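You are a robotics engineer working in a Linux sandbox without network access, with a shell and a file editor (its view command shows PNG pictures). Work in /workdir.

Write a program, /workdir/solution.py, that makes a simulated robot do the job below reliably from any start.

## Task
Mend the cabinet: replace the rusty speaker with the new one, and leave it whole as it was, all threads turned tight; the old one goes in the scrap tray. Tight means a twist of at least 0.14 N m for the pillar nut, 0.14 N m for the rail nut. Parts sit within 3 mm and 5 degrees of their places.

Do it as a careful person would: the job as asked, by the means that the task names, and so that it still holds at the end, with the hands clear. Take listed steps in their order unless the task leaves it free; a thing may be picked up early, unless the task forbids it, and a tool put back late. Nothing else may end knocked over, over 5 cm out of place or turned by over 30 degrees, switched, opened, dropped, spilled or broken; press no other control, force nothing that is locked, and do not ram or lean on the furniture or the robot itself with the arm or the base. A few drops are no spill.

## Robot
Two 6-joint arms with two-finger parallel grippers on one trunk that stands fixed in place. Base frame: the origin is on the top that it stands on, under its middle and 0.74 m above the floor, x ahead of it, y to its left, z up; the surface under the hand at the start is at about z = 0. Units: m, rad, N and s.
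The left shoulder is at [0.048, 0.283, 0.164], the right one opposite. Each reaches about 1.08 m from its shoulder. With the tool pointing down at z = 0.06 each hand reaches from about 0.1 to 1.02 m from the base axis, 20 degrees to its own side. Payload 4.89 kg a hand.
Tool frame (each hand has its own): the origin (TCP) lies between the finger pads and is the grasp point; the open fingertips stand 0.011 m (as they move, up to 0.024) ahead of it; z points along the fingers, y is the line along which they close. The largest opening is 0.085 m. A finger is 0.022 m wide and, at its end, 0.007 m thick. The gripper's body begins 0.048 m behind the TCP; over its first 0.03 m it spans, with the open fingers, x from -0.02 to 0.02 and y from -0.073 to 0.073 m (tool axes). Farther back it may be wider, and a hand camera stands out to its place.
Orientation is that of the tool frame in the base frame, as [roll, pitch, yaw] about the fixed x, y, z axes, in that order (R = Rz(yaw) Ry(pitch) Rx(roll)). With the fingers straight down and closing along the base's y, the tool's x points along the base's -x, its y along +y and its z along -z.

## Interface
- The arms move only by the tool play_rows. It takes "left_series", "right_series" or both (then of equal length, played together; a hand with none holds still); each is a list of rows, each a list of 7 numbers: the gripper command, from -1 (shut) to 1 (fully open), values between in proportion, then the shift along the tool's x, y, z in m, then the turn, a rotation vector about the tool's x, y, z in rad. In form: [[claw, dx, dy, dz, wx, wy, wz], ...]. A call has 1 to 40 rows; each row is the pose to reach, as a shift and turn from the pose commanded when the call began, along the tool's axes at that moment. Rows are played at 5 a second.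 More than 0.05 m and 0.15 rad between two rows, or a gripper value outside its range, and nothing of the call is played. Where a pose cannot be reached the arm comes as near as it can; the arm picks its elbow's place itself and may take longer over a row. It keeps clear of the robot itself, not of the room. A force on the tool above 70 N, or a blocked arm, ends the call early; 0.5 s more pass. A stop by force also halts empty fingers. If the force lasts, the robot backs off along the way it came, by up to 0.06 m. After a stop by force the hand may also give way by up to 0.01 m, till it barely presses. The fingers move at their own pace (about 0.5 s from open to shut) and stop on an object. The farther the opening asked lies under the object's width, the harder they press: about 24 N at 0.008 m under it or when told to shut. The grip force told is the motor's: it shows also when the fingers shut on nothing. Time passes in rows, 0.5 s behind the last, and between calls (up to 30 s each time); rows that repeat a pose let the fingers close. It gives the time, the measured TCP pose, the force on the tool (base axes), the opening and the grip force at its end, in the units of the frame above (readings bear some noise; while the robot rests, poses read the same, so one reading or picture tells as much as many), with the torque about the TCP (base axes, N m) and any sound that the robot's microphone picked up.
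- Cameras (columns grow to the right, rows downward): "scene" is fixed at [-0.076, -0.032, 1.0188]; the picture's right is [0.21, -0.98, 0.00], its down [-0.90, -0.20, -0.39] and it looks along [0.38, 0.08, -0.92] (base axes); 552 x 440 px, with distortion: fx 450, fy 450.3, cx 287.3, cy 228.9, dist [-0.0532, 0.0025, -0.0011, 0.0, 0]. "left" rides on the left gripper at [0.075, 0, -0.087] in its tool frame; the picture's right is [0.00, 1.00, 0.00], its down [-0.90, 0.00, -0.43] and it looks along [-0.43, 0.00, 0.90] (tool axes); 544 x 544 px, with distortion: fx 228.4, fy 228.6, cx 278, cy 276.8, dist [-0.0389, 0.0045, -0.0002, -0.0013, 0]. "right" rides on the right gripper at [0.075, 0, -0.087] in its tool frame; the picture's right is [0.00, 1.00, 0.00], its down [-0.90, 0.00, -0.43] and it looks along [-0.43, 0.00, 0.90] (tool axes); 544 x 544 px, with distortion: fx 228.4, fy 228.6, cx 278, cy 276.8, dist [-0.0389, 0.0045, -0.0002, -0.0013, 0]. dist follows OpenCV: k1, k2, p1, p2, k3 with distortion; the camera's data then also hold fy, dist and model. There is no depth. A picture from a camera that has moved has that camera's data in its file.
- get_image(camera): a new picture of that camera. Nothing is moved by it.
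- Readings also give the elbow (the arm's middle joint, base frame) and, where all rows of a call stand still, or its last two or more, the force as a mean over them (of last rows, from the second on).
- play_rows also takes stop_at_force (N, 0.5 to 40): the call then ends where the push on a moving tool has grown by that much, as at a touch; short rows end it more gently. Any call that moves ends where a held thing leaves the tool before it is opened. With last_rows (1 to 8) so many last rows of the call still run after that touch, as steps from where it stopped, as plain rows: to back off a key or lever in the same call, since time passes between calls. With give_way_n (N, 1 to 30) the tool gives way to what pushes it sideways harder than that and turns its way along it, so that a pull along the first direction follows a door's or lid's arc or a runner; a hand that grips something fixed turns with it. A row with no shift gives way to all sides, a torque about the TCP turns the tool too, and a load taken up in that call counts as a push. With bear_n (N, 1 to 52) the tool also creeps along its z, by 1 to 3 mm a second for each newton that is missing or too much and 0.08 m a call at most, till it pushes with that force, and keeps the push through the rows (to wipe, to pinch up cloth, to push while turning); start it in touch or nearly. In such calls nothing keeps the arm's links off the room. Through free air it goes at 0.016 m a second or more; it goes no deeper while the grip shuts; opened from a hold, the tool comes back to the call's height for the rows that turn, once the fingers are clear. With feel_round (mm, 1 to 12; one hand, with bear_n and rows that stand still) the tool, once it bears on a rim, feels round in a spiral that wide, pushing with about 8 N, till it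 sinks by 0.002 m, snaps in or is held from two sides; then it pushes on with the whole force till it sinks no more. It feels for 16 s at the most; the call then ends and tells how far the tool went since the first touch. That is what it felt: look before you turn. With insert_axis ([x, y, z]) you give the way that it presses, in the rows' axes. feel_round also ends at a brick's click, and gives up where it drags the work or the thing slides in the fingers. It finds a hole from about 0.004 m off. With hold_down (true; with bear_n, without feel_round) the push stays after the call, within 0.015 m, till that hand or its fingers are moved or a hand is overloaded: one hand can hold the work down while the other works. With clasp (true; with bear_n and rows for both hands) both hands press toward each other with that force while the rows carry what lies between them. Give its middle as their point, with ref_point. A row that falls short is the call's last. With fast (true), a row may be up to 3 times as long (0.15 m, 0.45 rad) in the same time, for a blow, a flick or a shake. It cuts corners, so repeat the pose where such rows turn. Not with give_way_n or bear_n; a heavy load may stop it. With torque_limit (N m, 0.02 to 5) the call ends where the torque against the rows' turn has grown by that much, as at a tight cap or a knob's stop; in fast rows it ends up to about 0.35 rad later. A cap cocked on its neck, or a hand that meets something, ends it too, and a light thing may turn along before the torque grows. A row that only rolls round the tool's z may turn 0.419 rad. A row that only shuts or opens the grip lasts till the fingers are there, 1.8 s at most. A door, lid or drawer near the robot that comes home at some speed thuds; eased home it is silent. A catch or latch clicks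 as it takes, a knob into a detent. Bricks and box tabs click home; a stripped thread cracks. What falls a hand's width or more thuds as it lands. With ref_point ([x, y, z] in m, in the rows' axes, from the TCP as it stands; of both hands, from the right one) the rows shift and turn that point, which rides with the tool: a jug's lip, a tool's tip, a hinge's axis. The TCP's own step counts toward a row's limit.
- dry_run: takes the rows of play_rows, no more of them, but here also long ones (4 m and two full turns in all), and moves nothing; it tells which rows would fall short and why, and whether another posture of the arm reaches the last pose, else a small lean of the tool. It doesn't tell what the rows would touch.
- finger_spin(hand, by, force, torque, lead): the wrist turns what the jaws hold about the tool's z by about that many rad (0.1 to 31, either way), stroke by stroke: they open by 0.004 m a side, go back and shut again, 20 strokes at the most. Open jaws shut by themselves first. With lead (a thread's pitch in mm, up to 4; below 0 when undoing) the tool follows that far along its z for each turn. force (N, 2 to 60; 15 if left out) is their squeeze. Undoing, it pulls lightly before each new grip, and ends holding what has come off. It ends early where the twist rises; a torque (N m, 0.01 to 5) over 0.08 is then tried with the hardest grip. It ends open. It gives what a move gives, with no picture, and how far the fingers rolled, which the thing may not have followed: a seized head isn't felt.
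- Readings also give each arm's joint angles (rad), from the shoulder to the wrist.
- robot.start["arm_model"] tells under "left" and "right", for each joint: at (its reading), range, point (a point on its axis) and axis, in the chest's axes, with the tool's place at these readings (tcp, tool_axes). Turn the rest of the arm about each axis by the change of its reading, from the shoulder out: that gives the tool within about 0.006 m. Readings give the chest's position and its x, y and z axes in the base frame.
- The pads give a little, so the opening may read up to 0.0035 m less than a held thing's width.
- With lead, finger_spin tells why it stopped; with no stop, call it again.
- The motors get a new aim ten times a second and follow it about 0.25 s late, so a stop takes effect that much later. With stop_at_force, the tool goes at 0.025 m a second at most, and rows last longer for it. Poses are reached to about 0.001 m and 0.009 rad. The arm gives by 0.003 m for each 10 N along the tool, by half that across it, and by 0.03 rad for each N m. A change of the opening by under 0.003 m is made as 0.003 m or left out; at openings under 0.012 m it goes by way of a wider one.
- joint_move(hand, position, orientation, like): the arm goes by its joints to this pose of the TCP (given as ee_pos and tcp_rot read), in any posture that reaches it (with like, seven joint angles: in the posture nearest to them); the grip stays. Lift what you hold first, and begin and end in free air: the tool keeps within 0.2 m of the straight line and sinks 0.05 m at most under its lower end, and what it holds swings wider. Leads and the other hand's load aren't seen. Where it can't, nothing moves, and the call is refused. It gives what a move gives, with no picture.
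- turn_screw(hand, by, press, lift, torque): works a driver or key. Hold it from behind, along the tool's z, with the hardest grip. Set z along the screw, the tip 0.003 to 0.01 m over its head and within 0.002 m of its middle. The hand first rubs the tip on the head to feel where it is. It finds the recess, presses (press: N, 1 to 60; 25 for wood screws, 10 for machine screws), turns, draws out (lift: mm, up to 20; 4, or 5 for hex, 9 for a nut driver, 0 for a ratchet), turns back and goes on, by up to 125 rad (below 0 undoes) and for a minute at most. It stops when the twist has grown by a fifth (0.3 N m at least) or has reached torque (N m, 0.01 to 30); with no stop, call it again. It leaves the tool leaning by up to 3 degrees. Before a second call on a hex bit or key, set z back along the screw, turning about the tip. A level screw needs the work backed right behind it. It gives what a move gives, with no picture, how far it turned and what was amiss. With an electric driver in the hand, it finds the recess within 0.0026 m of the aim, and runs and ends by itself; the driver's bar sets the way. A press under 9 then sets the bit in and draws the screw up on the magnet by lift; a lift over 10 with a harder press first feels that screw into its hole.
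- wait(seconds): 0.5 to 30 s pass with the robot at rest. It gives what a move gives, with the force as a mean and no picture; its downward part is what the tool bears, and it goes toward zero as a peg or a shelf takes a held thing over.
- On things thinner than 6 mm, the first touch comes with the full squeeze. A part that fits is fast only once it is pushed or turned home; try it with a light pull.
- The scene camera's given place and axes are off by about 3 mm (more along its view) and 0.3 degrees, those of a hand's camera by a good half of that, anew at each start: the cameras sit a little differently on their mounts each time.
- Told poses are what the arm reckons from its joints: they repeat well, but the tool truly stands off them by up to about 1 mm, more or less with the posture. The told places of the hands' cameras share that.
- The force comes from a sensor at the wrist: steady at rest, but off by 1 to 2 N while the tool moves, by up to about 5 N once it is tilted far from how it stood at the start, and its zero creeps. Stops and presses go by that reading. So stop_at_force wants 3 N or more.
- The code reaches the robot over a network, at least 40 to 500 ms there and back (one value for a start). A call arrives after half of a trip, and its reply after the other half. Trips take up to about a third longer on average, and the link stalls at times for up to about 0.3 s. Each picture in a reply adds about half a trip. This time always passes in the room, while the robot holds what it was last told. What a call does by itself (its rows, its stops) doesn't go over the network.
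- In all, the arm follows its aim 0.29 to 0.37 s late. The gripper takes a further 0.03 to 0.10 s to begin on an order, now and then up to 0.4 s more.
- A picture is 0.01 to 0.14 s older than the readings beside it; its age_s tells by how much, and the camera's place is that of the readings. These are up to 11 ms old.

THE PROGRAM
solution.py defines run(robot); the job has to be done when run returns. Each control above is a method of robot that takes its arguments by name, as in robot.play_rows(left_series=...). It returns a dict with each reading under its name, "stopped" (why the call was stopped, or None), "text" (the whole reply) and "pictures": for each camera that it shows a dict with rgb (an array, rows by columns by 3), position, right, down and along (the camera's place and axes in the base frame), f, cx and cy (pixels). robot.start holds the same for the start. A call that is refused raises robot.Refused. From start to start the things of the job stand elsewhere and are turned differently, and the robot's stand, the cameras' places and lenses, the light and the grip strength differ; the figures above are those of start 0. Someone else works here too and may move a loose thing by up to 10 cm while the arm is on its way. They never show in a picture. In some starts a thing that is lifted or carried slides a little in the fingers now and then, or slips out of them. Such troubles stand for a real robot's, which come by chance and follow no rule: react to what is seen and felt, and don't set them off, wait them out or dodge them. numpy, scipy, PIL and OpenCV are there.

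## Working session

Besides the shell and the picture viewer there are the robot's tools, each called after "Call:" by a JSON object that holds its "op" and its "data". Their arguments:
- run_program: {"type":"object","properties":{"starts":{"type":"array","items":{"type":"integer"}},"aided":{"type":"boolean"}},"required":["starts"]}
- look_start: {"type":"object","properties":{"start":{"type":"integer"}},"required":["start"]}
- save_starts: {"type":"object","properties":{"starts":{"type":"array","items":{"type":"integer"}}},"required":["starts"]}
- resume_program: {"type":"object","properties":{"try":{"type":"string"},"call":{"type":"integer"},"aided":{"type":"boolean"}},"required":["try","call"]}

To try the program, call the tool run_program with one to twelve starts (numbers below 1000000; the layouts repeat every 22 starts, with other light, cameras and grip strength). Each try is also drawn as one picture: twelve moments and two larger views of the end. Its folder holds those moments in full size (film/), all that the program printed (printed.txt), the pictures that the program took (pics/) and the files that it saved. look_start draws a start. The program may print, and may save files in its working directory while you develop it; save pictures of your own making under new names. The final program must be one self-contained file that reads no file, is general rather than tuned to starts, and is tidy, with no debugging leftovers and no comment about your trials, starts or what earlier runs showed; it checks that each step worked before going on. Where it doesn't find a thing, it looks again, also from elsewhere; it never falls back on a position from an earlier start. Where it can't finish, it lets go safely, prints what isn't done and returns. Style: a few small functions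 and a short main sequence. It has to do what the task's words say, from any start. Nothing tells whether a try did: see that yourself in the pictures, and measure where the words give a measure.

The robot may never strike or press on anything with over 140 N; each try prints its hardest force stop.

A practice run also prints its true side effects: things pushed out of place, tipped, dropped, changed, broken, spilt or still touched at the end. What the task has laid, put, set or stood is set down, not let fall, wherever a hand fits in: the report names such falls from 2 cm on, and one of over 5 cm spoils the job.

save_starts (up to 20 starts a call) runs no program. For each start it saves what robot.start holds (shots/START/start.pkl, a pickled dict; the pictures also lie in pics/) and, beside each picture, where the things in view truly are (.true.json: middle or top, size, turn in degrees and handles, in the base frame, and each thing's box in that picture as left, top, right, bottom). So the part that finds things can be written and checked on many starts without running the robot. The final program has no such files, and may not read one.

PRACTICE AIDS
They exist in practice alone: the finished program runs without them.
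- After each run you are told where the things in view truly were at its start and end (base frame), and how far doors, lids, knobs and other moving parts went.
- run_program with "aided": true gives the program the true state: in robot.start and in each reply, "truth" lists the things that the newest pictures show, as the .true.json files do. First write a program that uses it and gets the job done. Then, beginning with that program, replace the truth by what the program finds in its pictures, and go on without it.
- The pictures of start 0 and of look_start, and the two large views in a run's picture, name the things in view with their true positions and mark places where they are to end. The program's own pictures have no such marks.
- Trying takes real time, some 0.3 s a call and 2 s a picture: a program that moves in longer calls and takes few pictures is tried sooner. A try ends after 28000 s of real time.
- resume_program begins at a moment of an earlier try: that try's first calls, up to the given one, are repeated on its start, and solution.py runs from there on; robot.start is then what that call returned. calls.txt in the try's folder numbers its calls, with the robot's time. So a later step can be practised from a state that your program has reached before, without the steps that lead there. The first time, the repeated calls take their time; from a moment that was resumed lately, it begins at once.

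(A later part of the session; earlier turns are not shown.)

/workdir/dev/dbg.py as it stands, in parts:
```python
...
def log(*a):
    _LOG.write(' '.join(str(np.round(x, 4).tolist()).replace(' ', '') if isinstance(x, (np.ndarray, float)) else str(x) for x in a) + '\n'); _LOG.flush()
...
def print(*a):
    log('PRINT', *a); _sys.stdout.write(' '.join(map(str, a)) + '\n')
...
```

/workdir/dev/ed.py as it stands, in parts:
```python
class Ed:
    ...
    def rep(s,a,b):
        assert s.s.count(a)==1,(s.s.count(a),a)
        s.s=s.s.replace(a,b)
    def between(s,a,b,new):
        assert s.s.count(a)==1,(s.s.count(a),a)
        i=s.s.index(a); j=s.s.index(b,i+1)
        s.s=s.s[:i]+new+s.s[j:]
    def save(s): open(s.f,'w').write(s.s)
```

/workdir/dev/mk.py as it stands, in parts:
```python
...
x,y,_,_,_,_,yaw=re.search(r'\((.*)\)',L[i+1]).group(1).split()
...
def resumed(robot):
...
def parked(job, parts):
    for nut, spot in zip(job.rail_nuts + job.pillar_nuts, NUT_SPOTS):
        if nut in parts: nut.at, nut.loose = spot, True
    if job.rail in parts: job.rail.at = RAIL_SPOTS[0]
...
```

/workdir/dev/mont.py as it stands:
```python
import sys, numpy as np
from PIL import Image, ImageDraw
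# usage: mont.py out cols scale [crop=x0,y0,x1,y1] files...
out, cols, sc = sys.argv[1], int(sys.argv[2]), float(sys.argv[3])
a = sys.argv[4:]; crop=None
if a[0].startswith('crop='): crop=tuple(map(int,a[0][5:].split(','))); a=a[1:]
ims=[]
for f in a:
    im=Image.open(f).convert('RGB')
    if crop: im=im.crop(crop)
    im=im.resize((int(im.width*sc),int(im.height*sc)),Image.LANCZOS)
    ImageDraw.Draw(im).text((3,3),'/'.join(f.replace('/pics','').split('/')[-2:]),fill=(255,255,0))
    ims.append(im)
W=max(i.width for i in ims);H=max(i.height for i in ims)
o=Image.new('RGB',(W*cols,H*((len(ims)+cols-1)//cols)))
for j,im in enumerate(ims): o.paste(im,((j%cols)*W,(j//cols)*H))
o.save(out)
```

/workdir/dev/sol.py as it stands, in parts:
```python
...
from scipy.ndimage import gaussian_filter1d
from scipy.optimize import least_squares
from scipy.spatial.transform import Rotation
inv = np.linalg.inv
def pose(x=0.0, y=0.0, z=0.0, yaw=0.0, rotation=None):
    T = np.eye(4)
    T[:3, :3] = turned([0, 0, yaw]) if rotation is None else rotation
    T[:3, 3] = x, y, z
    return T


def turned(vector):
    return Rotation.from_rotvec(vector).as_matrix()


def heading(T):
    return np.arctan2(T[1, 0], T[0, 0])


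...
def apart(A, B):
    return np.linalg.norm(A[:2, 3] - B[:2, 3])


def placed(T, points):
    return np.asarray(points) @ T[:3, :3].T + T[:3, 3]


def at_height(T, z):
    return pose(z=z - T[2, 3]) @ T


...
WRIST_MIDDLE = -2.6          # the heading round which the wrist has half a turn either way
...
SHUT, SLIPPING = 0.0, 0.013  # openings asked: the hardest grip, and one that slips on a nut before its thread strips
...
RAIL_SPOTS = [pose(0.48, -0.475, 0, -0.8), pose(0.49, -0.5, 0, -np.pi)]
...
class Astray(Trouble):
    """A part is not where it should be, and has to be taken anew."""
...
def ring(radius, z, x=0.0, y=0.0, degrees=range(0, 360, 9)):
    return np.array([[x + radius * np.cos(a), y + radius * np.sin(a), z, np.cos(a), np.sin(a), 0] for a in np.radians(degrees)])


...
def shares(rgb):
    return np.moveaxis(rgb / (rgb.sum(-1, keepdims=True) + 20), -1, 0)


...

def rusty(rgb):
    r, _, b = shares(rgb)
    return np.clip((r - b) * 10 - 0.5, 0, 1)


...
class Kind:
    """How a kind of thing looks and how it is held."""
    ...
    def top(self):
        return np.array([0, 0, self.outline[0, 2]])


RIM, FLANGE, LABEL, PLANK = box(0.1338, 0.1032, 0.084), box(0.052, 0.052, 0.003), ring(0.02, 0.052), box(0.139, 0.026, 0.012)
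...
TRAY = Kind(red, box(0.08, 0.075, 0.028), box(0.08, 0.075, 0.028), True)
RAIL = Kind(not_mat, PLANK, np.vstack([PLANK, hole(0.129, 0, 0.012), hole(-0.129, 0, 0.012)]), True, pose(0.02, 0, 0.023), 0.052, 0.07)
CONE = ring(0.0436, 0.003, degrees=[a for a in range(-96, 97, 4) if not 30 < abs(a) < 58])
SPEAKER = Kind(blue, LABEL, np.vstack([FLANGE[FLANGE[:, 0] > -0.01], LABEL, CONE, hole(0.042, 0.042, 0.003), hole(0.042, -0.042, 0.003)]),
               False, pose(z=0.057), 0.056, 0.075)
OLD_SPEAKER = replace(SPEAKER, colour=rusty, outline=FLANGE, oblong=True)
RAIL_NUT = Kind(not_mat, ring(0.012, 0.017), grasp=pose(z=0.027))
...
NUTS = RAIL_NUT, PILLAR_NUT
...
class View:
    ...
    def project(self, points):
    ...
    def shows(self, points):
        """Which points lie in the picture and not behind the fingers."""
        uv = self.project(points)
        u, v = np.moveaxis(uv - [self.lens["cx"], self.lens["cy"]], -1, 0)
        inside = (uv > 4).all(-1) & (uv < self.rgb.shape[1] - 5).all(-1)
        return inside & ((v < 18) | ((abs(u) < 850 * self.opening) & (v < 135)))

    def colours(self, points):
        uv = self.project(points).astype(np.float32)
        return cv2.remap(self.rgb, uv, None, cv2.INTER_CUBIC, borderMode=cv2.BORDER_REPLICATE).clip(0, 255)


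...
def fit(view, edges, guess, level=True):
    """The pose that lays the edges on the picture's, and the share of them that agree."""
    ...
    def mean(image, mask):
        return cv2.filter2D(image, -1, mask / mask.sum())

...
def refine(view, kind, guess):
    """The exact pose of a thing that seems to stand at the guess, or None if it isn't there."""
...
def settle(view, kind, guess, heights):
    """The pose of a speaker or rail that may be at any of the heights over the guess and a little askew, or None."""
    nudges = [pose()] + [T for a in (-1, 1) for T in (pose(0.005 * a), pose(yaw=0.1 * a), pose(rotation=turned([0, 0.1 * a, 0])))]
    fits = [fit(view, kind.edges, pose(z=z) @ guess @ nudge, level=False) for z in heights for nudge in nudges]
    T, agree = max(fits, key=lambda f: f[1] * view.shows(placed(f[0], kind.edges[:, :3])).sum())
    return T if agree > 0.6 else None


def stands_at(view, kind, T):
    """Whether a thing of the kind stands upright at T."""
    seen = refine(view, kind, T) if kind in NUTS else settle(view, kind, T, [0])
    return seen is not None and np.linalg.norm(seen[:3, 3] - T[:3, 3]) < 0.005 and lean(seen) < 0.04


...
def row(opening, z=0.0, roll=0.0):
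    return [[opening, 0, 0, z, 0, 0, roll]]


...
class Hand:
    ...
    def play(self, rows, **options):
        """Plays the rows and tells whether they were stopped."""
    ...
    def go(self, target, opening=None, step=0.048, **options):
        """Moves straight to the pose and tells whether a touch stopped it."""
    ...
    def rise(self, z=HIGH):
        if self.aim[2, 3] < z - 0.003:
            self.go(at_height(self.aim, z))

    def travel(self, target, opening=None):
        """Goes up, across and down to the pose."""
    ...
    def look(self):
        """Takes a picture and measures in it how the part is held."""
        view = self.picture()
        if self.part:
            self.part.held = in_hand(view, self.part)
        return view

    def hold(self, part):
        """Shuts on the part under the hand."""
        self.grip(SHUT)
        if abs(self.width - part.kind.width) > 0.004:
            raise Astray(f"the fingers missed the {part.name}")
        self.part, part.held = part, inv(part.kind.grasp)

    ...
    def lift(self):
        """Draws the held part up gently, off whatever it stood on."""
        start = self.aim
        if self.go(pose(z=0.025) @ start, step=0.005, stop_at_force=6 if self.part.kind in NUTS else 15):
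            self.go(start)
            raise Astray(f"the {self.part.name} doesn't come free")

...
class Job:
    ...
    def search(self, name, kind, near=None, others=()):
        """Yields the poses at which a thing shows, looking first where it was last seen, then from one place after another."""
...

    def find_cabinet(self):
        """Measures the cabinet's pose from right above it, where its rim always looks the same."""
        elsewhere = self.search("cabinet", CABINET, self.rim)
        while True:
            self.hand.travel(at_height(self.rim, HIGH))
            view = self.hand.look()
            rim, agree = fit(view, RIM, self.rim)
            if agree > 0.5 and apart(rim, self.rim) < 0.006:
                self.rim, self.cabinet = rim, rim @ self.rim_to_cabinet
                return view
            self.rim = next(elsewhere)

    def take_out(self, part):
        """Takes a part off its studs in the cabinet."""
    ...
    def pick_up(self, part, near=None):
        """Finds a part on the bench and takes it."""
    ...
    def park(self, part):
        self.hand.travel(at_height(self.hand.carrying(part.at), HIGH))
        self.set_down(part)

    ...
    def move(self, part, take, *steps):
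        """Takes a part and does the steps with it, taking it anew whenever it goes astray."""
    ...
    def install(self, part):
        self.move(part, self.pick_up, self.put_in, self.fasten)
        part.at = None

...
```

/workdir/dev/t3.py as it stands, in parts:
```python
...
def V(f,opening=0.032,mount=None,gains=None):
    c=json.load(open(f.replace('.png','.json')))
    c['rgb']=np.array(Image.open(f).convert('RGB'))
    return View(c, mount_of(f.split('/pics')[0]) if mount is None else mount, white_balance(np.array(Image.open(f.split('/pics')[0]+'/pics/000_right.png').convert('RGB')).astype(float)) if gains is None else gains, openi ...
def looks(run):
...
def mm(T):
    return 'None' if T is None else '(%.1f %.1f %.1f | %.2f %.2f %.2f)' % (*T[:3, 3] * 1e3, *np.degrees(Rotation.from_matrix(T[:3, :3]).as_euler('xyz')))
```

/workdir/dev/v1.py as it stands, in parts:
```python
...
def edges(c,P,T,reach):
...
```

```bash
cd /workdir/dev; cat > c1.py <<'E'
from t3 import *
def pl(l):
    v=[float(x) for x in re.sub(r'[()|]',' ',re.search(r'\(.*\)',l).group(0)).split()]
    return pose(*np.array(v[:3])/1e3, rotation=Rotation.from_euler('xyz',v[3:],degrees=True).as_matrix())
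def st(c):
    r,g,b=shares(c); return '%3.0f %4.2f %4.2f'%(np.median(c.mean(-1)),np.median(r-g),np.median(g-b))
print('run   | rail | rim | floor | inwall | rusty flange | rusty top | mat')
for run in sorted(glob.glob('../runs/01[246]_*')):
    try: L=looks(run)
    except AssertionError: continue
    fc=[x for x in L if 'find_cabinet' in x[1]]
    if len(fc)<9: continue
    f,l,nx,w=fc[2]; v=V(f,w); T=pl(nx[-1]); 
    P=lambda v,pts: v.colours(placed(T,np.array(pts,float))[None])
    o=[st(P(v,[[x,y,0.096] for x in (0.02,0.05,0.08,0.11) for y in (-0.015,0,0.015)])), st(P(v,[[x,y,0.084] for x in (0.02,0.05,0.08,0.11) for y in (-0.098,0.098)])),
       st(P(v,[[x,y,0.016] for x in (0.07,0.08,0.09) for y in (-0.08,-0.07,0.07,0.08)])), st(P(v,[[x,y,0.05] for x in (0.02,0.05,0.08) for y in (-0.093,0.093)]))]
    f,l,nx,w=fc[8]; v=V(f,w); T=pl(nx[-1]);
    o+=[st(P(v,[[0.048,y,0.019] for y in (-0.035,-0.03,0.03,0.035)]+[[y,s*0.048,0.019] for y in (0.02,0.03) for s in (1,-1)])), st(P(v,ring(0.012,0.068)[:,:3])),st(P(v,[[0.2,y,0] for y in (-0.05,0,0.05)]))]
    print(run[8:],' | '.join(o))
E
python3 c1.py; cd ..; f=$(python3 - <<'E'
import sys; sys.path.insert(0,'dev')
from t3 import *
o=[]
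for r in ('runs/016_start46','runs/016_start71','runs/014_start63'):
    fc=[x for x in looks(r) if 'find_cabinet' in x[1]]; o+= [fc[8][0]]
    o+=[[x for x in looks(r) if 'pick_up.look' in x[1]][0][0]]
print(' '.join(o))
E
); python3 dev/mont.py /tmp/m.png 3 1 $f
```

```text
run   | rail | rim | floor | inwall | rusty flange | rusty top | mat
012_start48  82 0.07 0.07 | 137 0.06 0.15 |  66 0.05 0.10 |  62 0.10 0.19 |  66 0.15 0.08 |  89 0.11 0.13 | 108 -0.10 0.02
012_start49  77 0.09 0.07 | 127 0.07 0.15 |  59 0.07 0.10 |  56 0.11 0.19 |  57 0.15 0.08 |  79 0.11 0.13 |  87 -0.10 0.02
012_start50 106 0.08 0.07 | 170 0.06 0.15 |  84 0.06 0.10 |  82 0.10 0.18 |  85 0.15 0.08 | 115 0.10 0.13 | 137 -0.11 0.02
012_start51  71 0.09 0.07 | 120 0.07 0.15 |  57 0.07 0.10 |  56 0.12 0.17 |  63 0.17 0.08 |  87 0.12 0.12 |  94 -0.10 0.02
012_start52  97 0.08 0.07 | 163 0.06 0.15 |  73 0.06 0.09 |  76 0.10 0.18 |  88 0.15 0.08 | 118 0.11 0.12 | 137 -0.11 0.02
012_start53  83 0.08 0.07 | 140 0.06 0.15 |  61 0.06 0.11 |  70 0.09 0.18 |  68 0.14 0.09 |  96 0.10 0.13 | 114 -0.11 0.02
012_start54  95 0.08 0.06 | 148 0.07 0.15 |  81 0.06 0.09 |  64 0.10 0.18 |  81 0.15 0.08 | 108 0.11 0.13 | 116 -0.10 0.02
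012_start55  90 0.08 0.07 | 145 0.07 0.15 |  78 0.06 0.09 |  61 0.11 0.19 |  78 0.16 0.08 | 106 0.11 0.13 | 113 -0.10 0.02
012_start56  90 0.09 0.07 | 145 0.07 0.15 |  71 0.07 0.10 |  68 0.11 0.18 |  73 0.16 0.08 | 103 0.12 0.13 | 118 -0.10 0.03
012_start57  93 0.08 0.07 | 153 0.06 0.15 |  70 0.06 0.10 |  74 0.11 0.18 |  70 0.15 0.08 |  98 0.11 0.12 | 111 -0.11 0.02
012_start58 108 0.09 0.07 | 179 0.06 0.15 |  84 0.07 0.09 |  83 0.11 0.18 |  88 0.15 0.08 | 116 0.11 0.13 | 121 -0.09 0.03
012_start59 102 0.08 0.07 | 161 0.05 0.15 |  85 0.06 0.10 |  69 0.10 0.19 |  84 0.15 0.09 | 112 0.10 0.13 | 136 -0.10 0.02
014_start51  70 0.09 0.07 | 118 0.07 0.15 |  59 0.08 0.10 |  54 0.11 0.18 |  60 0.16 0.08 |  90 0.11 0.13 |  94 -0.11 0.02
014_start58 108 0.09 0.07 | 179 0.06 0.15 |  83 0.07 0.09 |  81 0.11 0.18 |  88 0.15 0.08 | 116 0.11 0.13 | 122 -0.10 0.02
014_start60  91 0.09 0.07 | 153 0.07 0.15 |  69 0.07 0.10 |  70 0.11 0.18 |  78 0.16 0.09 | 111 0.12 0.13 | 116 -0.10 0.02
014_start61  89 0.08 0.06 | 147 0.07 0.15 |  69 0.06 0.09 |  62 0.11 0.18 |  86 0.15 0.08 | 117 0.11 0.12 | 120 -0.09 0.02
014_start62  99 0.09 0.07 | 158 0.07 0.15 |  80 0.06 0.09 |  73 0.11 0.17 |  76 0.15 0.08 | 105 0.11 0.13 | 122 -0.10 0.02
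014_start63  92 0.08 0.07 | 148 0.06 0.15 |  73 0.06 0.10 |  70 0.10 0.18 |  74 0.15 0.08 | 104 0.11 0.12 | 118 -0.10 0.02
014_start64  99 0.09 0.07 | 164 0.07 0.15 |  74 0.07 0.10 |  80 0.11 0.18 |  78 0.16 0.08 | 107 0.12 0.12 | 130 -0.10 0.02
014_start65 103 0.08 0.07 | 159 0.07 0.15 |  90 0.06 0.09 |  64 0.11 0.18 |  87 0.16 0.09 | 112 0.11 0.13 | 120 -0.09 0.03
014_start66 100 0.09 0.07 | 157 0.07 0.15 |  78 0.07 0.09 |  71 0.11 0.18 |  87 0.16 0.08 | 113 0.12 0.13 | 121 -0.10 0.02
014_start67  91 0.09 0.07 | 148 0.07 0.15 |  71 0.06 0.10 |  68 0.11 0.18 |  68 0.16 0.09 |  92 0.12 0.13 | 108 -0.09 0.02
014_start68  83 0.09 0.07 | 141 0.07 0.15 |  62 0.07 0.10 |  65 0.11 0.18 |  73 0.16 0.08 | 104 0.11 0.13 | 112 -0.10 0.03
014_start69  84 0.09 0.07 | 145 0.07 0.15 |  58 0.07 0.11 |  74 0.11 0.18 |  73 0.15 0.08 | 103 0.11 0.12 | 114 -0.11 0.02
016_start30 110 0.08 0.07 | 183 0.06 0.15 |  90 0.06 0.09 |  88 0.10 0.18 |  91 0.15 0.08 | 125 0.10 0.12 | 135 -0.10 0.02
016_start46  95 0.09 0.07 | 156 0.07 0.15 |  76 0.07 0.10 |  73 0.11 0.17 |  84 0.15 0.08 | 112 0.11 0.12 | 129 -0.10 0.02
016_start50 106 0.08 0.07 | 171 0.06 0.15 |  83 0.06 0.10 |  83 0.10 0.17 |  88 0.15 0.08 | 116 0.10 0.13 | 137 -0.11 0.02
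016_start70  88 0.08 0.07 | 144 0.06 0.15 |  69 0.06 0.10 |  66 0.10 0.19 |  65 0.15 0.09 |  91 0.10 0.13 | 101 -0.11 0.02
016_start71 112 0.08 0.07 | 181 0.06 0.15 |  86 0.06 0.09 |  86 0.10 0.18 |  81 0.15 0.08 | 107 0.11 0.13 | 126 -0.10 0.02
016_start72  86 0.08 0.07 | 141 0.05 0.15 |  64 0.06 0.11 |  67 0.10 0.19 |  74 0.14 0.09 | 103 0.10 0.13 | 113 -0.12 0.03
016_start73 103 0.08 0.07 | 167 0.05 0.15 |  85 0.06 0.10 |  81 0.10 0.18 |  80 0.15 0.09 | 108 0.10 0.13 | 124 -0.11 0.02
016_start74 105 0.08 0.07 | 174 0.06 0.15 |  79 0.06 0.10 |  82 0.11 0.18 |  86 0.15 0.08 | 116 0.11 0.13 | 124 -0.10 0.02
016_start75 107 0.08 0.07 | 176 0.06 0.15 |  81 0.06 0.10 |  89 0.10 0.17 |  84 0.15 0.08 | 122 0.10 0.12 | 141 -0.11 0.02
016_start76 110 0.08 0.07 | 170 0.07 0.15 |  97 0.06 0.09 |  72 0.11 0.18 |  81 0.16 0.08 | 110 0.12 0.13 | 122 -0.09 0.02
016_start77  89 0.08 0.07 | 143 0.07 0.15 |  75 0.06 0.09 |  62 0.10 0.18 |  72 0.15 0.08 |  96 0.12 0.13 |  98 -0.10 0.02
```

View /tmp/m.png

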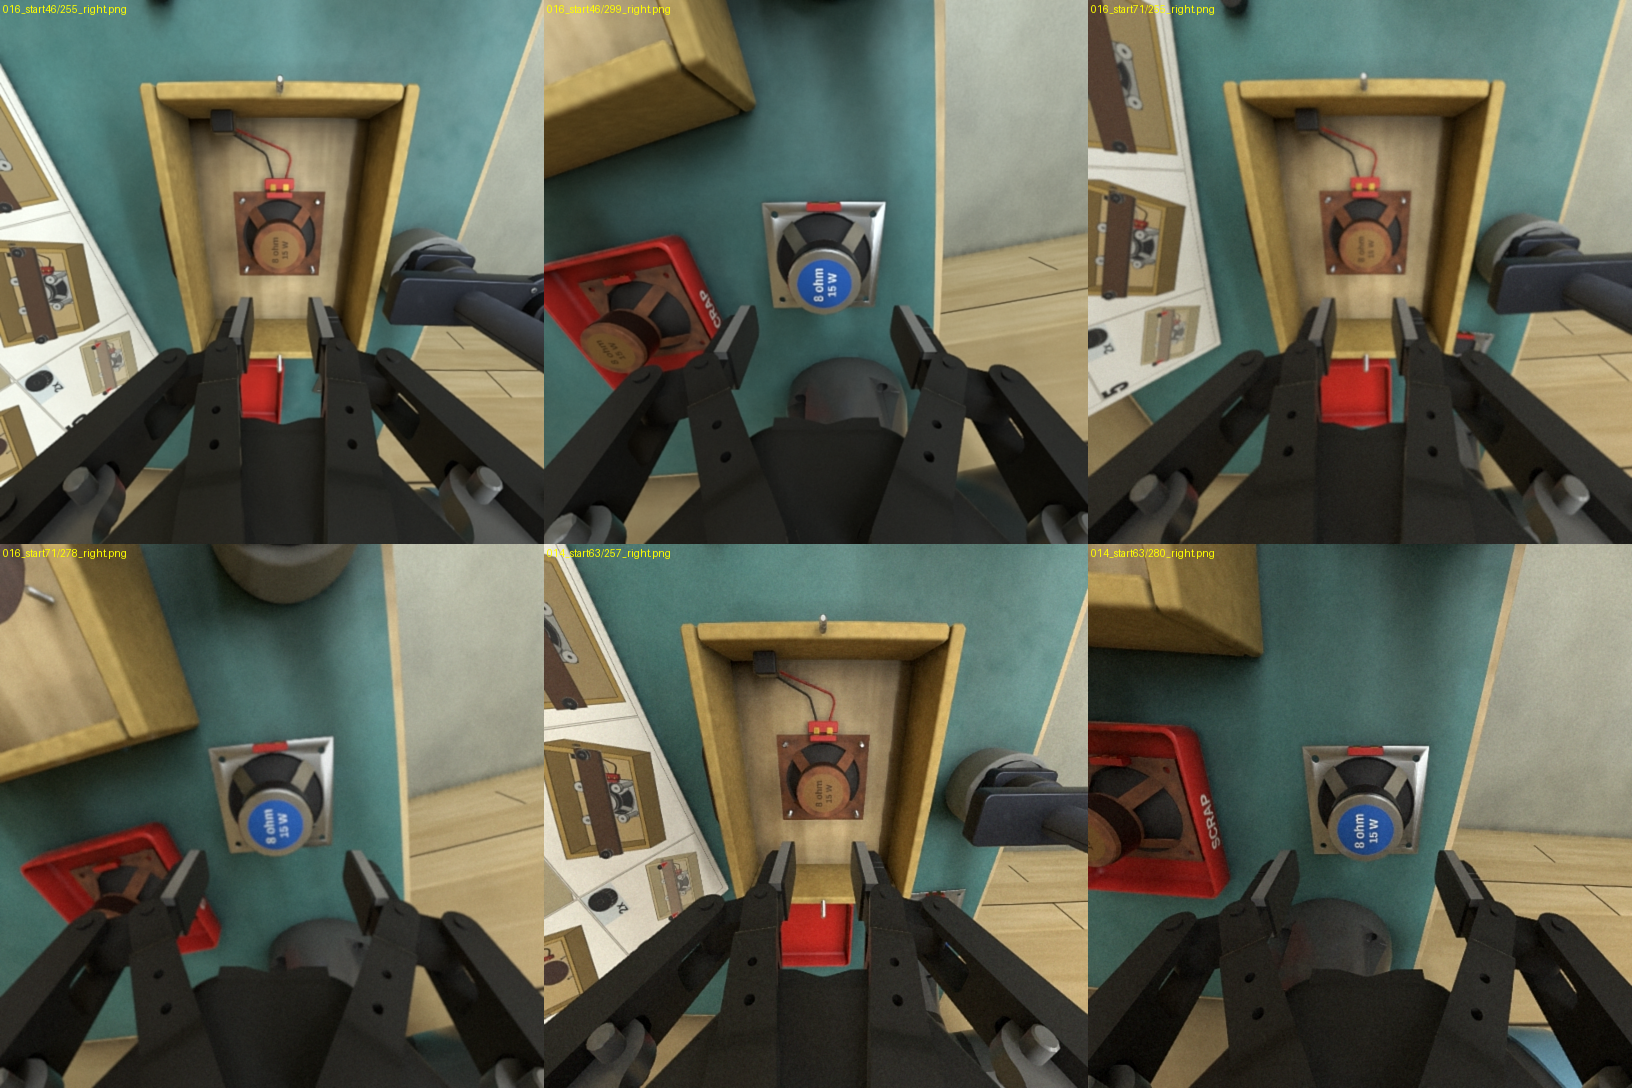

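```bash
cd /workdir/dev; cp sol.py sol_v3.py; cat ed.py; cat > e1.py <<'E'
from ed import Ed
e=Ed()
e.rep('''def rusty(rgb):
    r, _, b = shares(rgb)
    return np.clip((r - b) * 10 - 0.5, 0, 1)
''','''def brown(rgb):
    r, g, b = shares(rgb)
    return np.clip(np.min([(r - 2 * g + b) * 25 + 0.8, (r - b) * 12 - 0.4, (g - r) * 15 + 4.5], 0), 0, 1)
''')
e.rep('RAIL = Kind(not_mat, PLANK','RAIL = Kind(brown, PLANK')
e.rep('colour=rusty,','colour=brown,')
e.rep('from scipy.optimize import least_squares','from scipy.optimize import differential_evolution, least_squares')
e.rep('''def stands_at(view''','''def locate(views, kind, near):
    """The rough pose of a speaker or rail that fell at a place and may lean on something, or None."""
    outline = kind.outline[::1 + 2 * (len(kind.outline) > 50)]
    bands = np.array([outline[:, :3] - kind.top + out * outline[:, 3:] for out in (-0.003, -0.009, 0.003, 0.009)]).reshape(-1, 3)
    sides = np.repeat([-1, 1], len(bands) // 2) / (len(bands) // 2) / len(views)

    def misfit(x):
        points = bands @ Rotation.from_euler("xyz", x[3:].T).inv().as_matrix() + x[:3].T[:, None]
        return sum(kind.colour(view.colours(points)) * view.shows(points) for view in views) @ sides
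    middle, reach = np.r_[near[:2, 3], 0.065, 0, 0, heading(near)], np.array([0.14, 0.14, 0.065, 0.9, 0.7, 1.0])
    best = differential_evolution(misfit, np.transpose([middle - reach, middle + reach]), "randtobest1bin", 150, 50,
                                  seed=0, polish=False, vectorized=True, updating="deferred")
    T = pose(*best.x[:3], rotation=Rotation.from_euler("xyz", best.x[3:]).as_matrix()) @ pose(*-kind.top)
    return T, -best.fun


def stands_at(view''')
e.save()
E
python3 e1.py; cat > c2.py <<'E'
from t3 import *
import time
run='../runs/016_start40'
vs=[V(run+'/pics/%d_right.png'%k,0.07) for k in (112,119)]
t=time.time(); T,s=locate(vs,RAIL,pose(0.19,-0.03,0,-1.61)); print(mm(T),s,time.time()-t, mm(T@pose(z=0.006)))
v=V(run+'/pics/115_right.png',0.07)
print(mm(settle(v,RAIL,T,[0])), fit(v,RAIL.edges,T,False)[1])
out=[]
for v in vs+[v]:
    im=np.repeat((brown(v.rgb)*255).astype(np.uint8)[...,None],3,2)
    for p in v.project(placed(T,PLANK[:,:3])): cv2.circle(im,tuple(p.round().astype(int)),1,(255,0,0),-1)
    out.append(im)
Image.fromarray(np.hstack(out)).save('/tmp/m.png')
E
python3 c2.py
```

```text
class Ed:
    def __init__(s,f='/workdir/dev/sol.py'): s.f=f; s.s=open(f).read()
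    def rep(s,a,b):
        assert s.s.count(a)==1,(s.s.count(a),a)
        s.s=s.s.replace(a,b)
    def between(s,a,b,new):
        assert s.s.count(a)==1,(s.s.count(a),a)
        i=s.s.index(a); j=s.s.index(b,i+1)
        s.s=s.s[:i]+new+s.s[j:]
    def save(s): open(s.f,'w').write(s.s)Traceback (most recent call last):
  File "/workdir/dev/c2.py", line 5, in <module>
    t=time.time(); T,s=locate(vs,RAIL,pose(0.19,-0.03,0,-1.61)); print(mm(T),s,time.time()-t, mm(T@pose(z=0.006)))
                       ~~~~~~^^^^^^^^^^^^^^^^^^^^^^^^^^^^^^^^^^
  File "/workdir/dev/sol.py", line 340, in locate
    best = differential_evolution(misfit, np.transpose([middle - reach, middle + reach]), "randtobest1bin", 150, 50,
                                  seed=0, polish=False, vectorized=True, updating="deferred")
    return fun(*args, **kwargs)
    with DifferentialEvolutionSolver(func, bounds, args=args,
         ~~~~~~~~~~~~~~~~~~~~~~~~~~~^^^^^^^^^^^^^^^^^^^^^^^^^
                                     strategy=strategy,
                                     ^^^^^^^^^^^^^^^^^^
    ...<11 lines>...
                                     integrality=integrality,
                                     ^^^^^^^^^^^^^^^^^^^^^^^^
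                                     vectorized=vectorized) as solver:
                                     ^^^^^^^^^^^^^^^^^^^^^^
    raise ValueError("Please select a valid mutation strategy")
ValueError: Please select a valid mutation strategy
```

View /tmp/m.png

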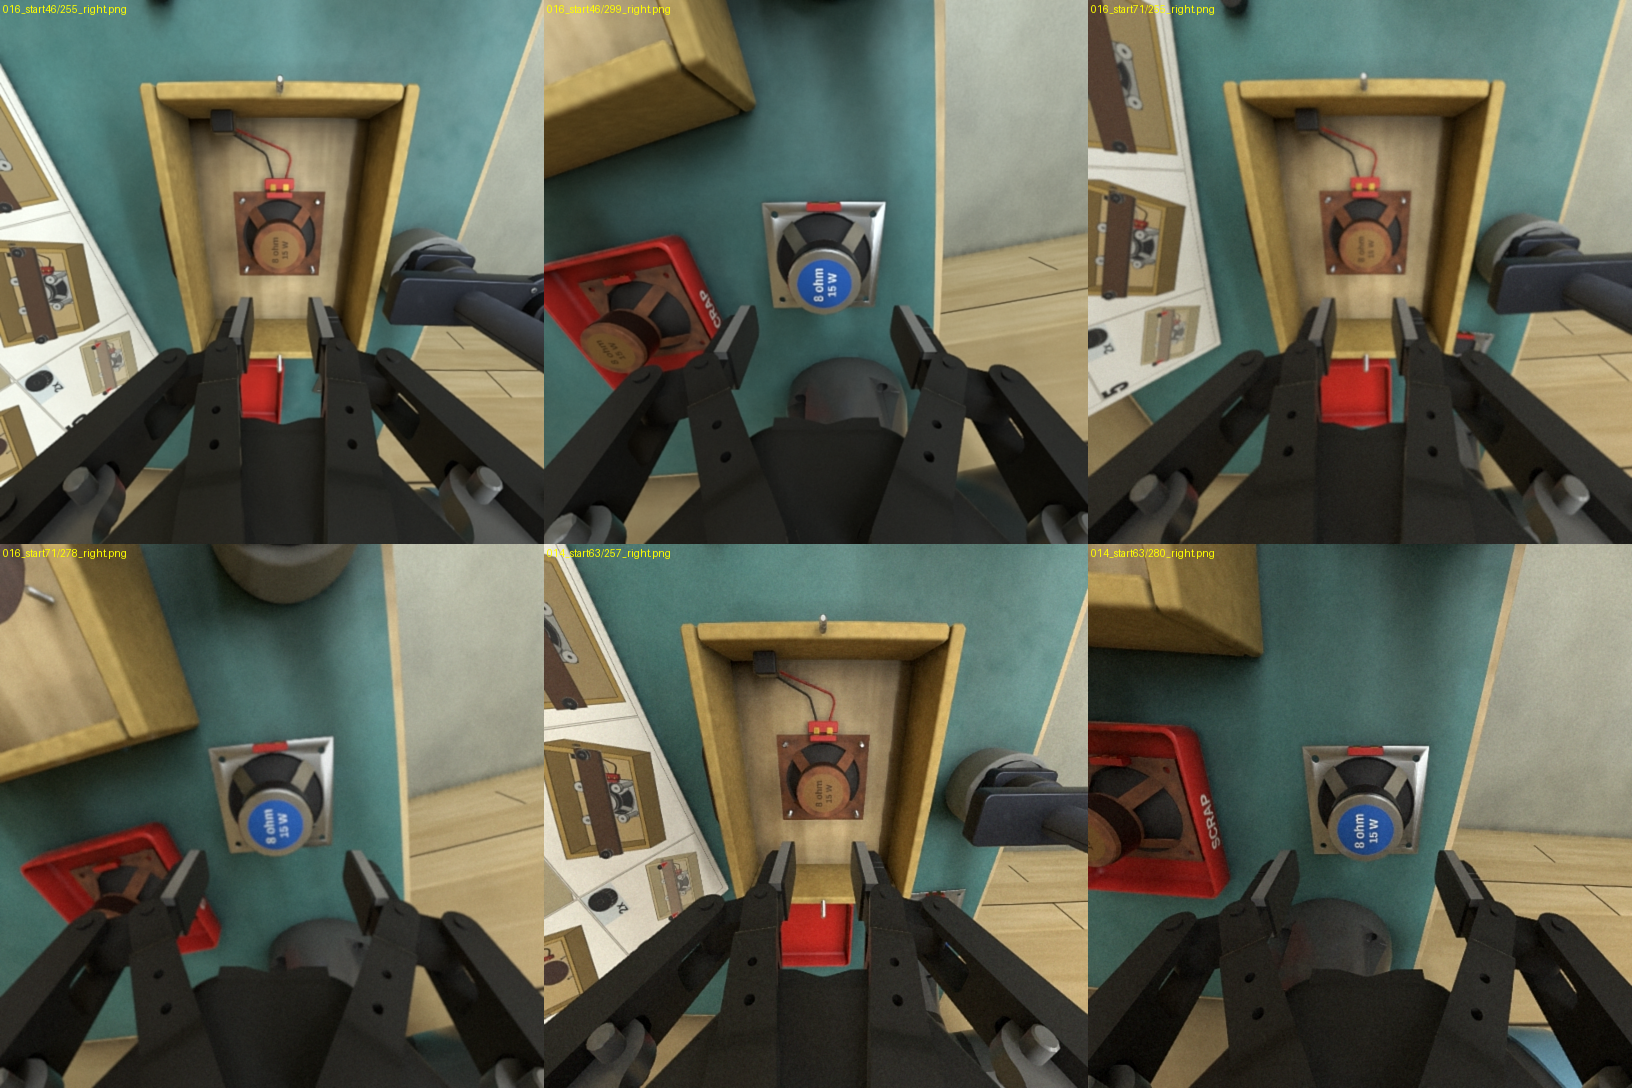

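```bash
cd /workdir/dev; sed -i 's/, "randtobest1bin", 150, 50,/, strategy="randtobest1bin", maxiter=150, popsize=50,/' sol.py; rm /tmp/m.png; python3 c2.py
```

```text
(196.7 -17.2 97.3 | -28.02 2.84 -92.18) 0.7033297140516486 4.536834001541138 (199.5 -17.6 102.6 | -28.02 2.84 -92.18)
(197.3 -15.2 97.6 | -28.01 -0.07 -92.16) 0.8195488721804511
```

```bash
cd /workdir/dev; cat > e1.py <<'E'
from ed import Ed
e=Ed()
e.between('def locate(','def stands_at','''def locate(views, kind, near):
    """The rough pose of a speaker or rail that fell at a place and may lean on something, or None."""
    outline = kind.outline[::3]
    bands = np.vstack([outline[:, :3] + out * outline[:, 3:] for out in (-0.003, -0.009, 0.003, 0.009)])
    faces = np.vstack([bands, bands * [1, 1, 0 if kind.oblong else 1]]) - kind.top

    def misfit(x):
        points = faces @ Rotation.from_euler("xyz", x[3:].T).inv().as_matrix() + x[:3].T[:, None]
        colours = [(kind.colour(view.colours(points)) * view.shows(points)).reshape(len(points), 2, 2, -1).min(1) for view in views]
        return np.mean(colours, (0, 3)) @ [-1, 1]
    middle, reach = np.r_[near[:2, 3], 0.065, 0, 0, heading(near)], np.array([0.14, 0.14, 0.065, 0.9, 0.7, 1.0])
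    best = differential_evolution(misfit, np.transpose([middle - reach, middle + reach]), strategy="randtobest1bin",
                                  maxiter=150, popsize=50, seed=0, polish=False, vectorized=True, updating="deferred")
    T = pose(*best.x[:3], rotation=Rotation.from_euler("xyz", best.x[3:]).as_matrix()) @ pose(*-kind.top)
    return T, -best.fun


''')
e.save()
E
python3 e1.py; python3 c2.py; grep -n "free_spot.look\|note_terminal\|take_out.go\|hold.grip" ../runs/016_start71/log.txt | cut -c1-110 | cut -d: -f2- | head -40
```

```text
(198.8 -15.5 100.6 | -38.91 0.04 -91.80) 0.6678499951958656 7.373058795928955 (202.5 -15.6 105.3 | -38.91 0.04 -91.80)
(199.6 -14.6 99.1 | -40.52 -0.03 -92.18) 0.8421052631578947
16 free_spot.look.picture LOOK 
22 take_out.go.play t41 [190.2,-163.5,123.0] q-1.62 F [0.2,0.0,0.3] T [0.01,0.02,0.0] w31.9 g0 {'stop_at_fo
32 hold.grip.play t107 [190.7,-163.7,132.2] q0.48 F [0.3,-0.4,-0.2] T [0.11,-0.03,0.02] w23.9 g28   
45 free_spot.look.picture LOOK 
51 take_out.go.play t136 [201.9,93.6,123.0] q-1.62 F [0.6,-0.6,0.1] T [0.08,0.06,0.02] w31.9 g0 {'stop_at_f
61 hold.grip.play t201 [202.5,94.5,132.6] q0.83 F [0.5,-0.4,-0.8] T [0.06,0.08,0.01] w23.9 g28   
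74 free_spot.look.picture LOOK 
80 take_out.go.play t232 [195.5,-54.8,106.9] q-1.62 F [0.6,-0.6,0.1] T [0.09,0.07,0.02] w69.9 g0 {'stop_at
81 hold.grip.play t234 [195.4,-55.0,107.0] q-1.62 F [0.5,-0.5,0.4] T [0.07,0.05,0.01] w52.1 g28   
93 free_spot.look.picture LOOK 
99 take_out.go.play t264 [235.6,-78.9,84.8] q-1.62 F [0.5,-0.7,-0.4] T [0.09,0.06,0.02] w32.3 g0 {'stop_at
109 hold.grip.play t329 [235.9,-79.2,94.6] q0.48 F [0.8,-0.7,-1.0] T [0.13,0.1,0.01] w23.5 g28   
122 free_spot.look.picture LOOK 
128 take_out.go.play t358 [152.7,-75.1,84.4] q-1.62 F [0.5,-0.9,-0.7] T [0.14,0.07,0.02] w32.3 g0 {'stop_a
138 hold.grip.play t423 [152.4,-75.1,93.6] q0.64 F [0.1,-0.8,-1.1] T [0.14,0.01,0.0] w23.5 g28   
151 free_spot.look.picture LOOK 
157 take_out.go.play t452 [156.5,9.2,85.1] q-1.62 F [-0.3,-0.5,-0.7] T [0.1,-0.05,0.01] w32.3 g0 {'stop_at
167 hold.grip.play t518 [156.4,8.6,93.8] q0.82 F [0.0,-0.7,-1.2] T [0.06,0.02,-0.01] w23.5 g28   
180 free_spot.look.picture LOOK 
186 take_out.go.play t548 [240.1,4.8,84.5] q-1.62 F [0.3,-0.5,0.2] T [0.09,0.03,0.02] w32.3 g0 {'stop_at_f
196 hold.grip.play t613 [240.1,4.7,94.2] q0.65 F [-0.2,-0.7,-0.8] T [0.06,-0.04,0.0] w23.5 g28   
216 take_out.go.play t649 [196.0,-34.7,72.9] q-1.62 F [-0.3,-0.4,-0.5] T [0.05,-0.05,0.01] w75.2 g0 {'stop
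217 hold.grip.play t652 [195.7,-34.9,72.9] q-1.62 F [-0.3,-0.9,0.8] T [0.09,-0.1,0.01] w56.1 g28   
237 hold.grip.play t686 [58.1,183.1,57.4] q-1.76 F [-0.3,-0.6,0.8] T [0.04,-0.01,0.02] w56.1 g28   
265 hold.grip.play t728 [314.8,-349.8,66.2] q-1.80 F [0.0,-0.2,0.6] T [0.05,0.03,0.03] w23.5 g28   
321 hold.grip.play t852 [321.4,-394.7,65.5] q-1.80 F [-0.1,-0.4,0.3] T [0.09,-0.02,0.01] w23.5 g28   
375 hold.grip.play t977 [327.9,-441.0,66.3] q-1.80 F [-0.8,-0.3,0.3] T [0.1,-0.11,0.01] w23.5 g28   
433 hold.grip.play t1106 [336.1,-485.7,65.3] q-1.80 F [-0.5,-0.5,0.1] T [0.08,-0.06,0.03] w23.5 g28   
484 hold.grip.play t1228 [493.9,-488.3,22.8] q-0.81 F [-0.6,-0.9,0.2] T [0.27,0.04,0.12] w52.1 g27   
512 hold.grip.play t1270 [300.8,-259.2,26.7] q-1.80 F [-0.1,-0.5,0.4] T [0.1,-0.04,0.02] w23.9 g28   
567 hold.grip.play t1398 [307.4,-304.9,26.6] q-1.81 F [0.0,-0.6,-0.7] T [0.11,-0.01,0.01] w23.9 g27   
```

```bash
cd /workdir/dev; cat > e1.py <<'E'
from ed import Ed
e=Ed()
e.rep('''    T = pose(*best.x[:3], rotation=Rotation.from_euler("xyz", best.x[3:]).as_matrix()) @ pose(*-kind.top)
    return T, -best.fun
''','''    T = pose(*best.x[:3], rotation=Rotation.from_euler("xyz", best.x[3:]).as_matrix()) @ pose(*-kind.top)
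    log('    = DE', mm(T), best.fun, best.nit)
    return T if best.fun < -0.3 else None
''')
e.rep('''    nudges = [pose()] + [T for a in (-1, 1) for T in (pose(0.005 * a), pose(yaw=0.1 * a), pose(rotation=turned([0, 0.1 * a, 0])))]
''','''    nudges = [pose(x) for x in (0, 0.005, -0.005)] + [pose(rotation=turned(a * axis)) for a in (0.1, -0.1) for axis in np.eye(3)]
''')
e.rep('''        view = hand.look()
        T = refine(view, kind, home) if kind in NUTS else settle(view, kind, home, np.linspace(0, part.stud_top - home[2, 3], 4))
        if T is not None and kind not in NUTS and np.abs(placed(T, kind.edges[:, :3]) - placed(home, kind.edges[:, :3])).max() < 0.004:
            T = home
''','''        view = hand.look()
        T = refine(view, kind, home) if kind in NUTS else home if stands_at(view, kind, home) else None
''')
e.between('    def retrieve(','    def set_down','''    def take_fallen(self, part, T):
        """Takes a speaker or rail that leans on something at about T, and holds it level."""
        hand, kind = self.hand, part.kind
        hand.travel(T @ pose(z=0.05) @ kind.grasp, kind.opening + 0.01)
        seen = settle(hand.look(), kind, T, [0])
        hand.go((T if seen is None else seen) @ kind.grasp, step=0.005, stop_at_force=6)
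        hand.hold(part)
        hand.lift()
        hand.rise()
        hand.go(pose(*hand.aim[:3, 3], heading(hand.aim)))
        if kind is SPEAKER:
            self.park(part)
            self.pick_up(part)

    def retrieve(self, part):
        """Takes a part anew from wherever it has come to lie."""
        hand, kind = self.hand, part.kind
        below = pose(*hand.pose[:2, 3], 0, heading(hand.pose))
        if kind in NUTS:
            on_stud = apart(below, self.cabinet @ part.home) < 0.02
            return self.take_out(part) if on_stud else self.pick_up(part, at_height(below, 0))
        views = []
        for yaw in WRIST_MIDDLE + np.array([1.6, -1.6, 0]):
            hand.travel(pose(*below[:2, 3], 0.26, yaw))
            views.append(hand.look())
        T = locate(views, kind, below)
        if T is None or placed(T, kind.top)[2] < kind.top[2] + 0.005:
            return self.pick_up(part, below if T is None else pose(*placed(T, kind.top)[:2], 0, heading(T)))
        self.take_fallen(part, T)

''')
e.save()
E
python3 e1.py; cat > exp.py <<'E'

import random
class Slipper:
    "opens the fingers at a chosen row of a carry"
    def __init__(s, hand):
        s.hand, s.play, s.left = hand, hand.play, None
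        hand.play = s
    def __call__(s, rows, **o):
        h = s.hand
        if s.left is not None and h.part and abs(np.array(rows)[:, 1:]).max() > 0:
            if s.left < len(rows):
                k = s.left; s.left = None
                rows = [list(r) for r in rows[:k + 2]]
                for r in rows[k:]: r[0] = h.part.kind.width + 0.012
                part, h.part = h.part, None
                s.play(rows); s.play(row(SHUT) * 2); h.part = part
                raise Astray('TEST drop')
            s.left -= len(rows)
        return s.play(rows, **o)
def truth(robot, name):
    return [(np.round(np.array(t['centre'])*1e3).tolist(), t['yaw'], t['tilt']) for t in robot.truth if name in t['name']]
def _run(robot):
    job = resumed(robot); hand = job.hand
    parked(job, job.rail_nuts + [job.rail])
    slip = Slipper(hand)
    for k, back in ((7, 0), (10, 1), (9, 0), (12, 1), (11, 0), (14, 1), (13, 0), (16, 1), (15, 0), (18, 1), (8, 0), (20, 1)):
        print('--- row', k, 'install' if back else 'remove')
        slip.left = k
        job.rail.at = RAIL_SPOTS[0]
        try:
            job.install(job.rail) if back else job.move(job.rail, job.take_out, job.park)
        except Trouble as t:
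            print('FAILED', t); break
    hand.rise(0.3); hand.look()
E
cd ..; python3 dev/mk.py runs/016_start71 dev/exp.py; sed -n 72,76p <(grep -v '^    =' runs/016_start71/log.txt) | cut -c1-100
```

```text
72 rise.go.play t220 [307.4,-305.3,199.7] q-1.80 F [0.6,0.1,-0.9] T [-0.01,0.07,0.02] w31.9 g0   
73 travel.go.play t221 [340.9,-329.7,319.8] q-1.80 F [0.6,0.0,-0.5] T [0.01,0.06,0.01] w31.9 g0   
74 free_spot.look.picture LOOK 
75 travel.go.play t224 [194.7,-34.9,199.8] q-1.62 F [1.2,-0.6,-0.6] T [0.13,0.15,0.01] w31.9 g0   
76 find_cabinet.look.picture LOOK 
```

Call:
{"op": "resume_program", "data": {"try": "016_start71", "call": 73, "aided": true}}

```text
start 71: the program ran to its end; ended at 1540 s after 747 calls; force stops 0; side effects: cab rail was dropped, not set down; picture: runs/017_start71/film.png
truly, at the start (base frame, m): practice cabinet middle [0.209, -0.035, 0.054], turned -93.0 degrees; new speaker middle [0.058, 0.183, 0.026], turned -101.0 degrees; back rail middle [0.196, -0.034, 0.09], turned -93.0 degrees; pillar nut middle [0.156, 0.01, 0.05], turned -93.0 degrees; pillar nut middle [0.24, 0.006, 0.05], turned -93.0 degrees; pillar nut middle [0.152, -0.074, 0.05], turned -93.0 degrees; pillar nut middle [0.236, -0.078, 0.05], turned -93.0 degrees; rail nut middle [0.203, 0.095, 0.104], turned -93.0 degrees; rail nut middle [0.19, -0.163, 0.104], turned -93.0 degrees; rusty speaker middle [0.196, -0.034, 0.042], turned -93.0 degrees; scrap tray top [0.243, 0.25, 0.004], turned -90.0 degrees; leaflet middle [0.497, -0.09, 0.133], turned -101.0 degrees
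truly, at the end (base frame, m): practice cabinet middle [0.209, -0.035, 0.054], turned -93.0 degrees; new speaker middle [0.058, 0.183, 0.026], turned -101.0 degrees; back rail middle [0.197, -0.034, 0.09], turned -93.0 degrees; pillar nut middle [0.157, 0.009, 0.05], turned -93.0 degrees; pillar nut middle [0.241, 0.005, 0.05], turned -93.0 degrees; pillar nut middle [0.153, -0.075, 0.05], turned -93.0 degrees; pillar nut middle [0.236, -0.079, 0.05], turned -93.0 degrees; rail nut middle [0.235, -0.327, 0.01], turned -55.0 degrees; rail nut middle [0.102, -0.33, 0.009], turned -55.0 degrees; rusty speaker middle [0.197, -0.035, 0.042], turned -93.0 degrees; scrap tray top [0.243, 0.25, 0.004], turned -90.0 degrees; leaflet middle [0.512, -0.085, 0.133], turned -98.0 degrees; scrap tray middle [0.243, 0.25, 0.014], turned -90.0 degrees
--- row 7 remove
TEST drop
--- row 10 install
TEST drop
--- row 9 remove
TEST drop
--- row 12 install
TEST drop
the rail doesn't sit in its place
--- row 11 remove
the rail isn't in its place
TEST drop
--- row 14 install
TEST drop
--- row 13 remove
TEST drop
--- row 16 install
TEST drop
--- row 15 remove
TEST drop
--- row 18 install
TEST drop
the rail doesn't go onto its studs
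--- row 8 remove
the rail isn't in its place
TEST drop
--- row 20 install
TEST drop
the rail doesn't go onto its studs
```

```bash
cd /workdir; grep -E "PRINT|= DE|take_fallen|retrieve.look|hold.grip" runs/017_start71/log.txt | grep -v "travel\|LOOK $" | cut -c1-170
```

```text
PRINT --- row 7 remove
PRINT TEST drop
14 retrieve.look.picture LOOK back rai [196,-36,90] y-93 t0
    = DE (194.7 -33.0 80.8 | -3.88 -3.02 -91.91) -0.7379 53
PRINT --- row 10 install
PRINT TEST drop
51 retrieve.look.picture LOOK back rai [480,-476,6] y-47 t0
    = DE (479.4 -475.4 -4.7 | 1.08 0.04 -47.36) -0.9816 59
PRINT --- row 9 remove
PRINT TEST drop
92 retrieve.look.picture LOOK back rai [221,-71,89] y-89 t1
    = DE (219.2 -70.8 82.5 | -7.33 -1.83 -88.52) -0.7637 52
PRINT --- row 12 install
PRINT TEST drop
129 retrieve.look.picture LOOK back rai [367,-335,6] y-60 t0; rail nut [303,-308,9] y-36 t0; rail nut [102,-330,9] y-55 t180
    = DE (366.0 -333.3 -4.2 | -1.35 -0.40 -60.20) -0.9893 59
PRINT the rail doesn't sit in its place
    = DE (196.2 -33.1 82.4 | 4.82 0.55 -92.50) -0.7617 50
PRINT --- row 11 remove
PRINT the rail isn't in its place
    = DE (196.0 -35.4 84.3 | 1.68 0.59 -92.78) -0.7678 52
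PRINT TEST drop
223 retrieve.look.picture LOOK back rai [346,-220,6] y-103 t180; rail nut [235,-327,10] y-55 t47
    = DE (345.6 -220.4 -4.7 | 3.63 -1.11 -103.10) -0.9673 55
PRINT --- row 14 install
PRINT TEST drop
286 retrieve.look.picture LOOK back rai [314,-246,6] y-95 t0
    = DE (313.5 -245.9 -5.4 | -0.50 0.84 -95.51) -0.9196 49
PRINT --- row 13 remove
PRINT TEST drop
333 retrieve.look.picture LOOK back rai [352,-249,6] y-101 t180
    = DE (352.9 -248.0 0.1 | 11.88 -1.41 -100.67) -0.9296 62
PRINT --- row 16 install
PRINT TEST drop
396 retrieve.look.picture LOOK back rai [315,-221,6] y-109 t0
    = DE (311.8 -223.3 0.2 | -19.14 1.27 -108.61) -0.9101 64
PRINT --- row 15 remove
PRINT TEST drop
443 retrieve.look.picture LOOK back rai [411,-372,6] y-60 t0
    = DE (409.9 -368.8 -3.9 | 4.09 -0.81 -60.38) -0.9841 60
PRINT --- row 18 install
PRINT TEST drop
482 retrieve.look.picture LOOK back rai [263,-124,90] y-82 t2
    = DE (261.5 -125.8 82.9 | -11.22 0.35 -81.65) -0.8713 68
PRINT the rail doesn't go onto its studs
    = DE (480.8 -474.6 -5.2 | 4.90 0.78 -46.03) -0.9814 61
PRINT --- row 8 remove
PRINT the rail isn't in its place
    = DE (196.8 -31.6 82.8 | 7.36 -1.12 -92.49) -0.761 43
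PRINT TEST drop
613 retrieve.look.picture LOOK back rai [212,-34,104] y-93 t37
    = DE (207.8 -35.1 92.3 | -33.80 -0.99 -92.97) -0.6598 53
PRINT --- row 20 install
PRINT TEST drop
650 retrieve.look.picture LOOK back rai [250,-97,89] y-86 t1
    = DE (249.0 -99.7 82.8 | -9.08 0.88 -85.36) -0.8357 59
PRINT the rail doesn't go onto its studs
    = DE (480.6 -472.9 -4.7 | 3.42 -0.91 -45.85) -0.9828 65
```

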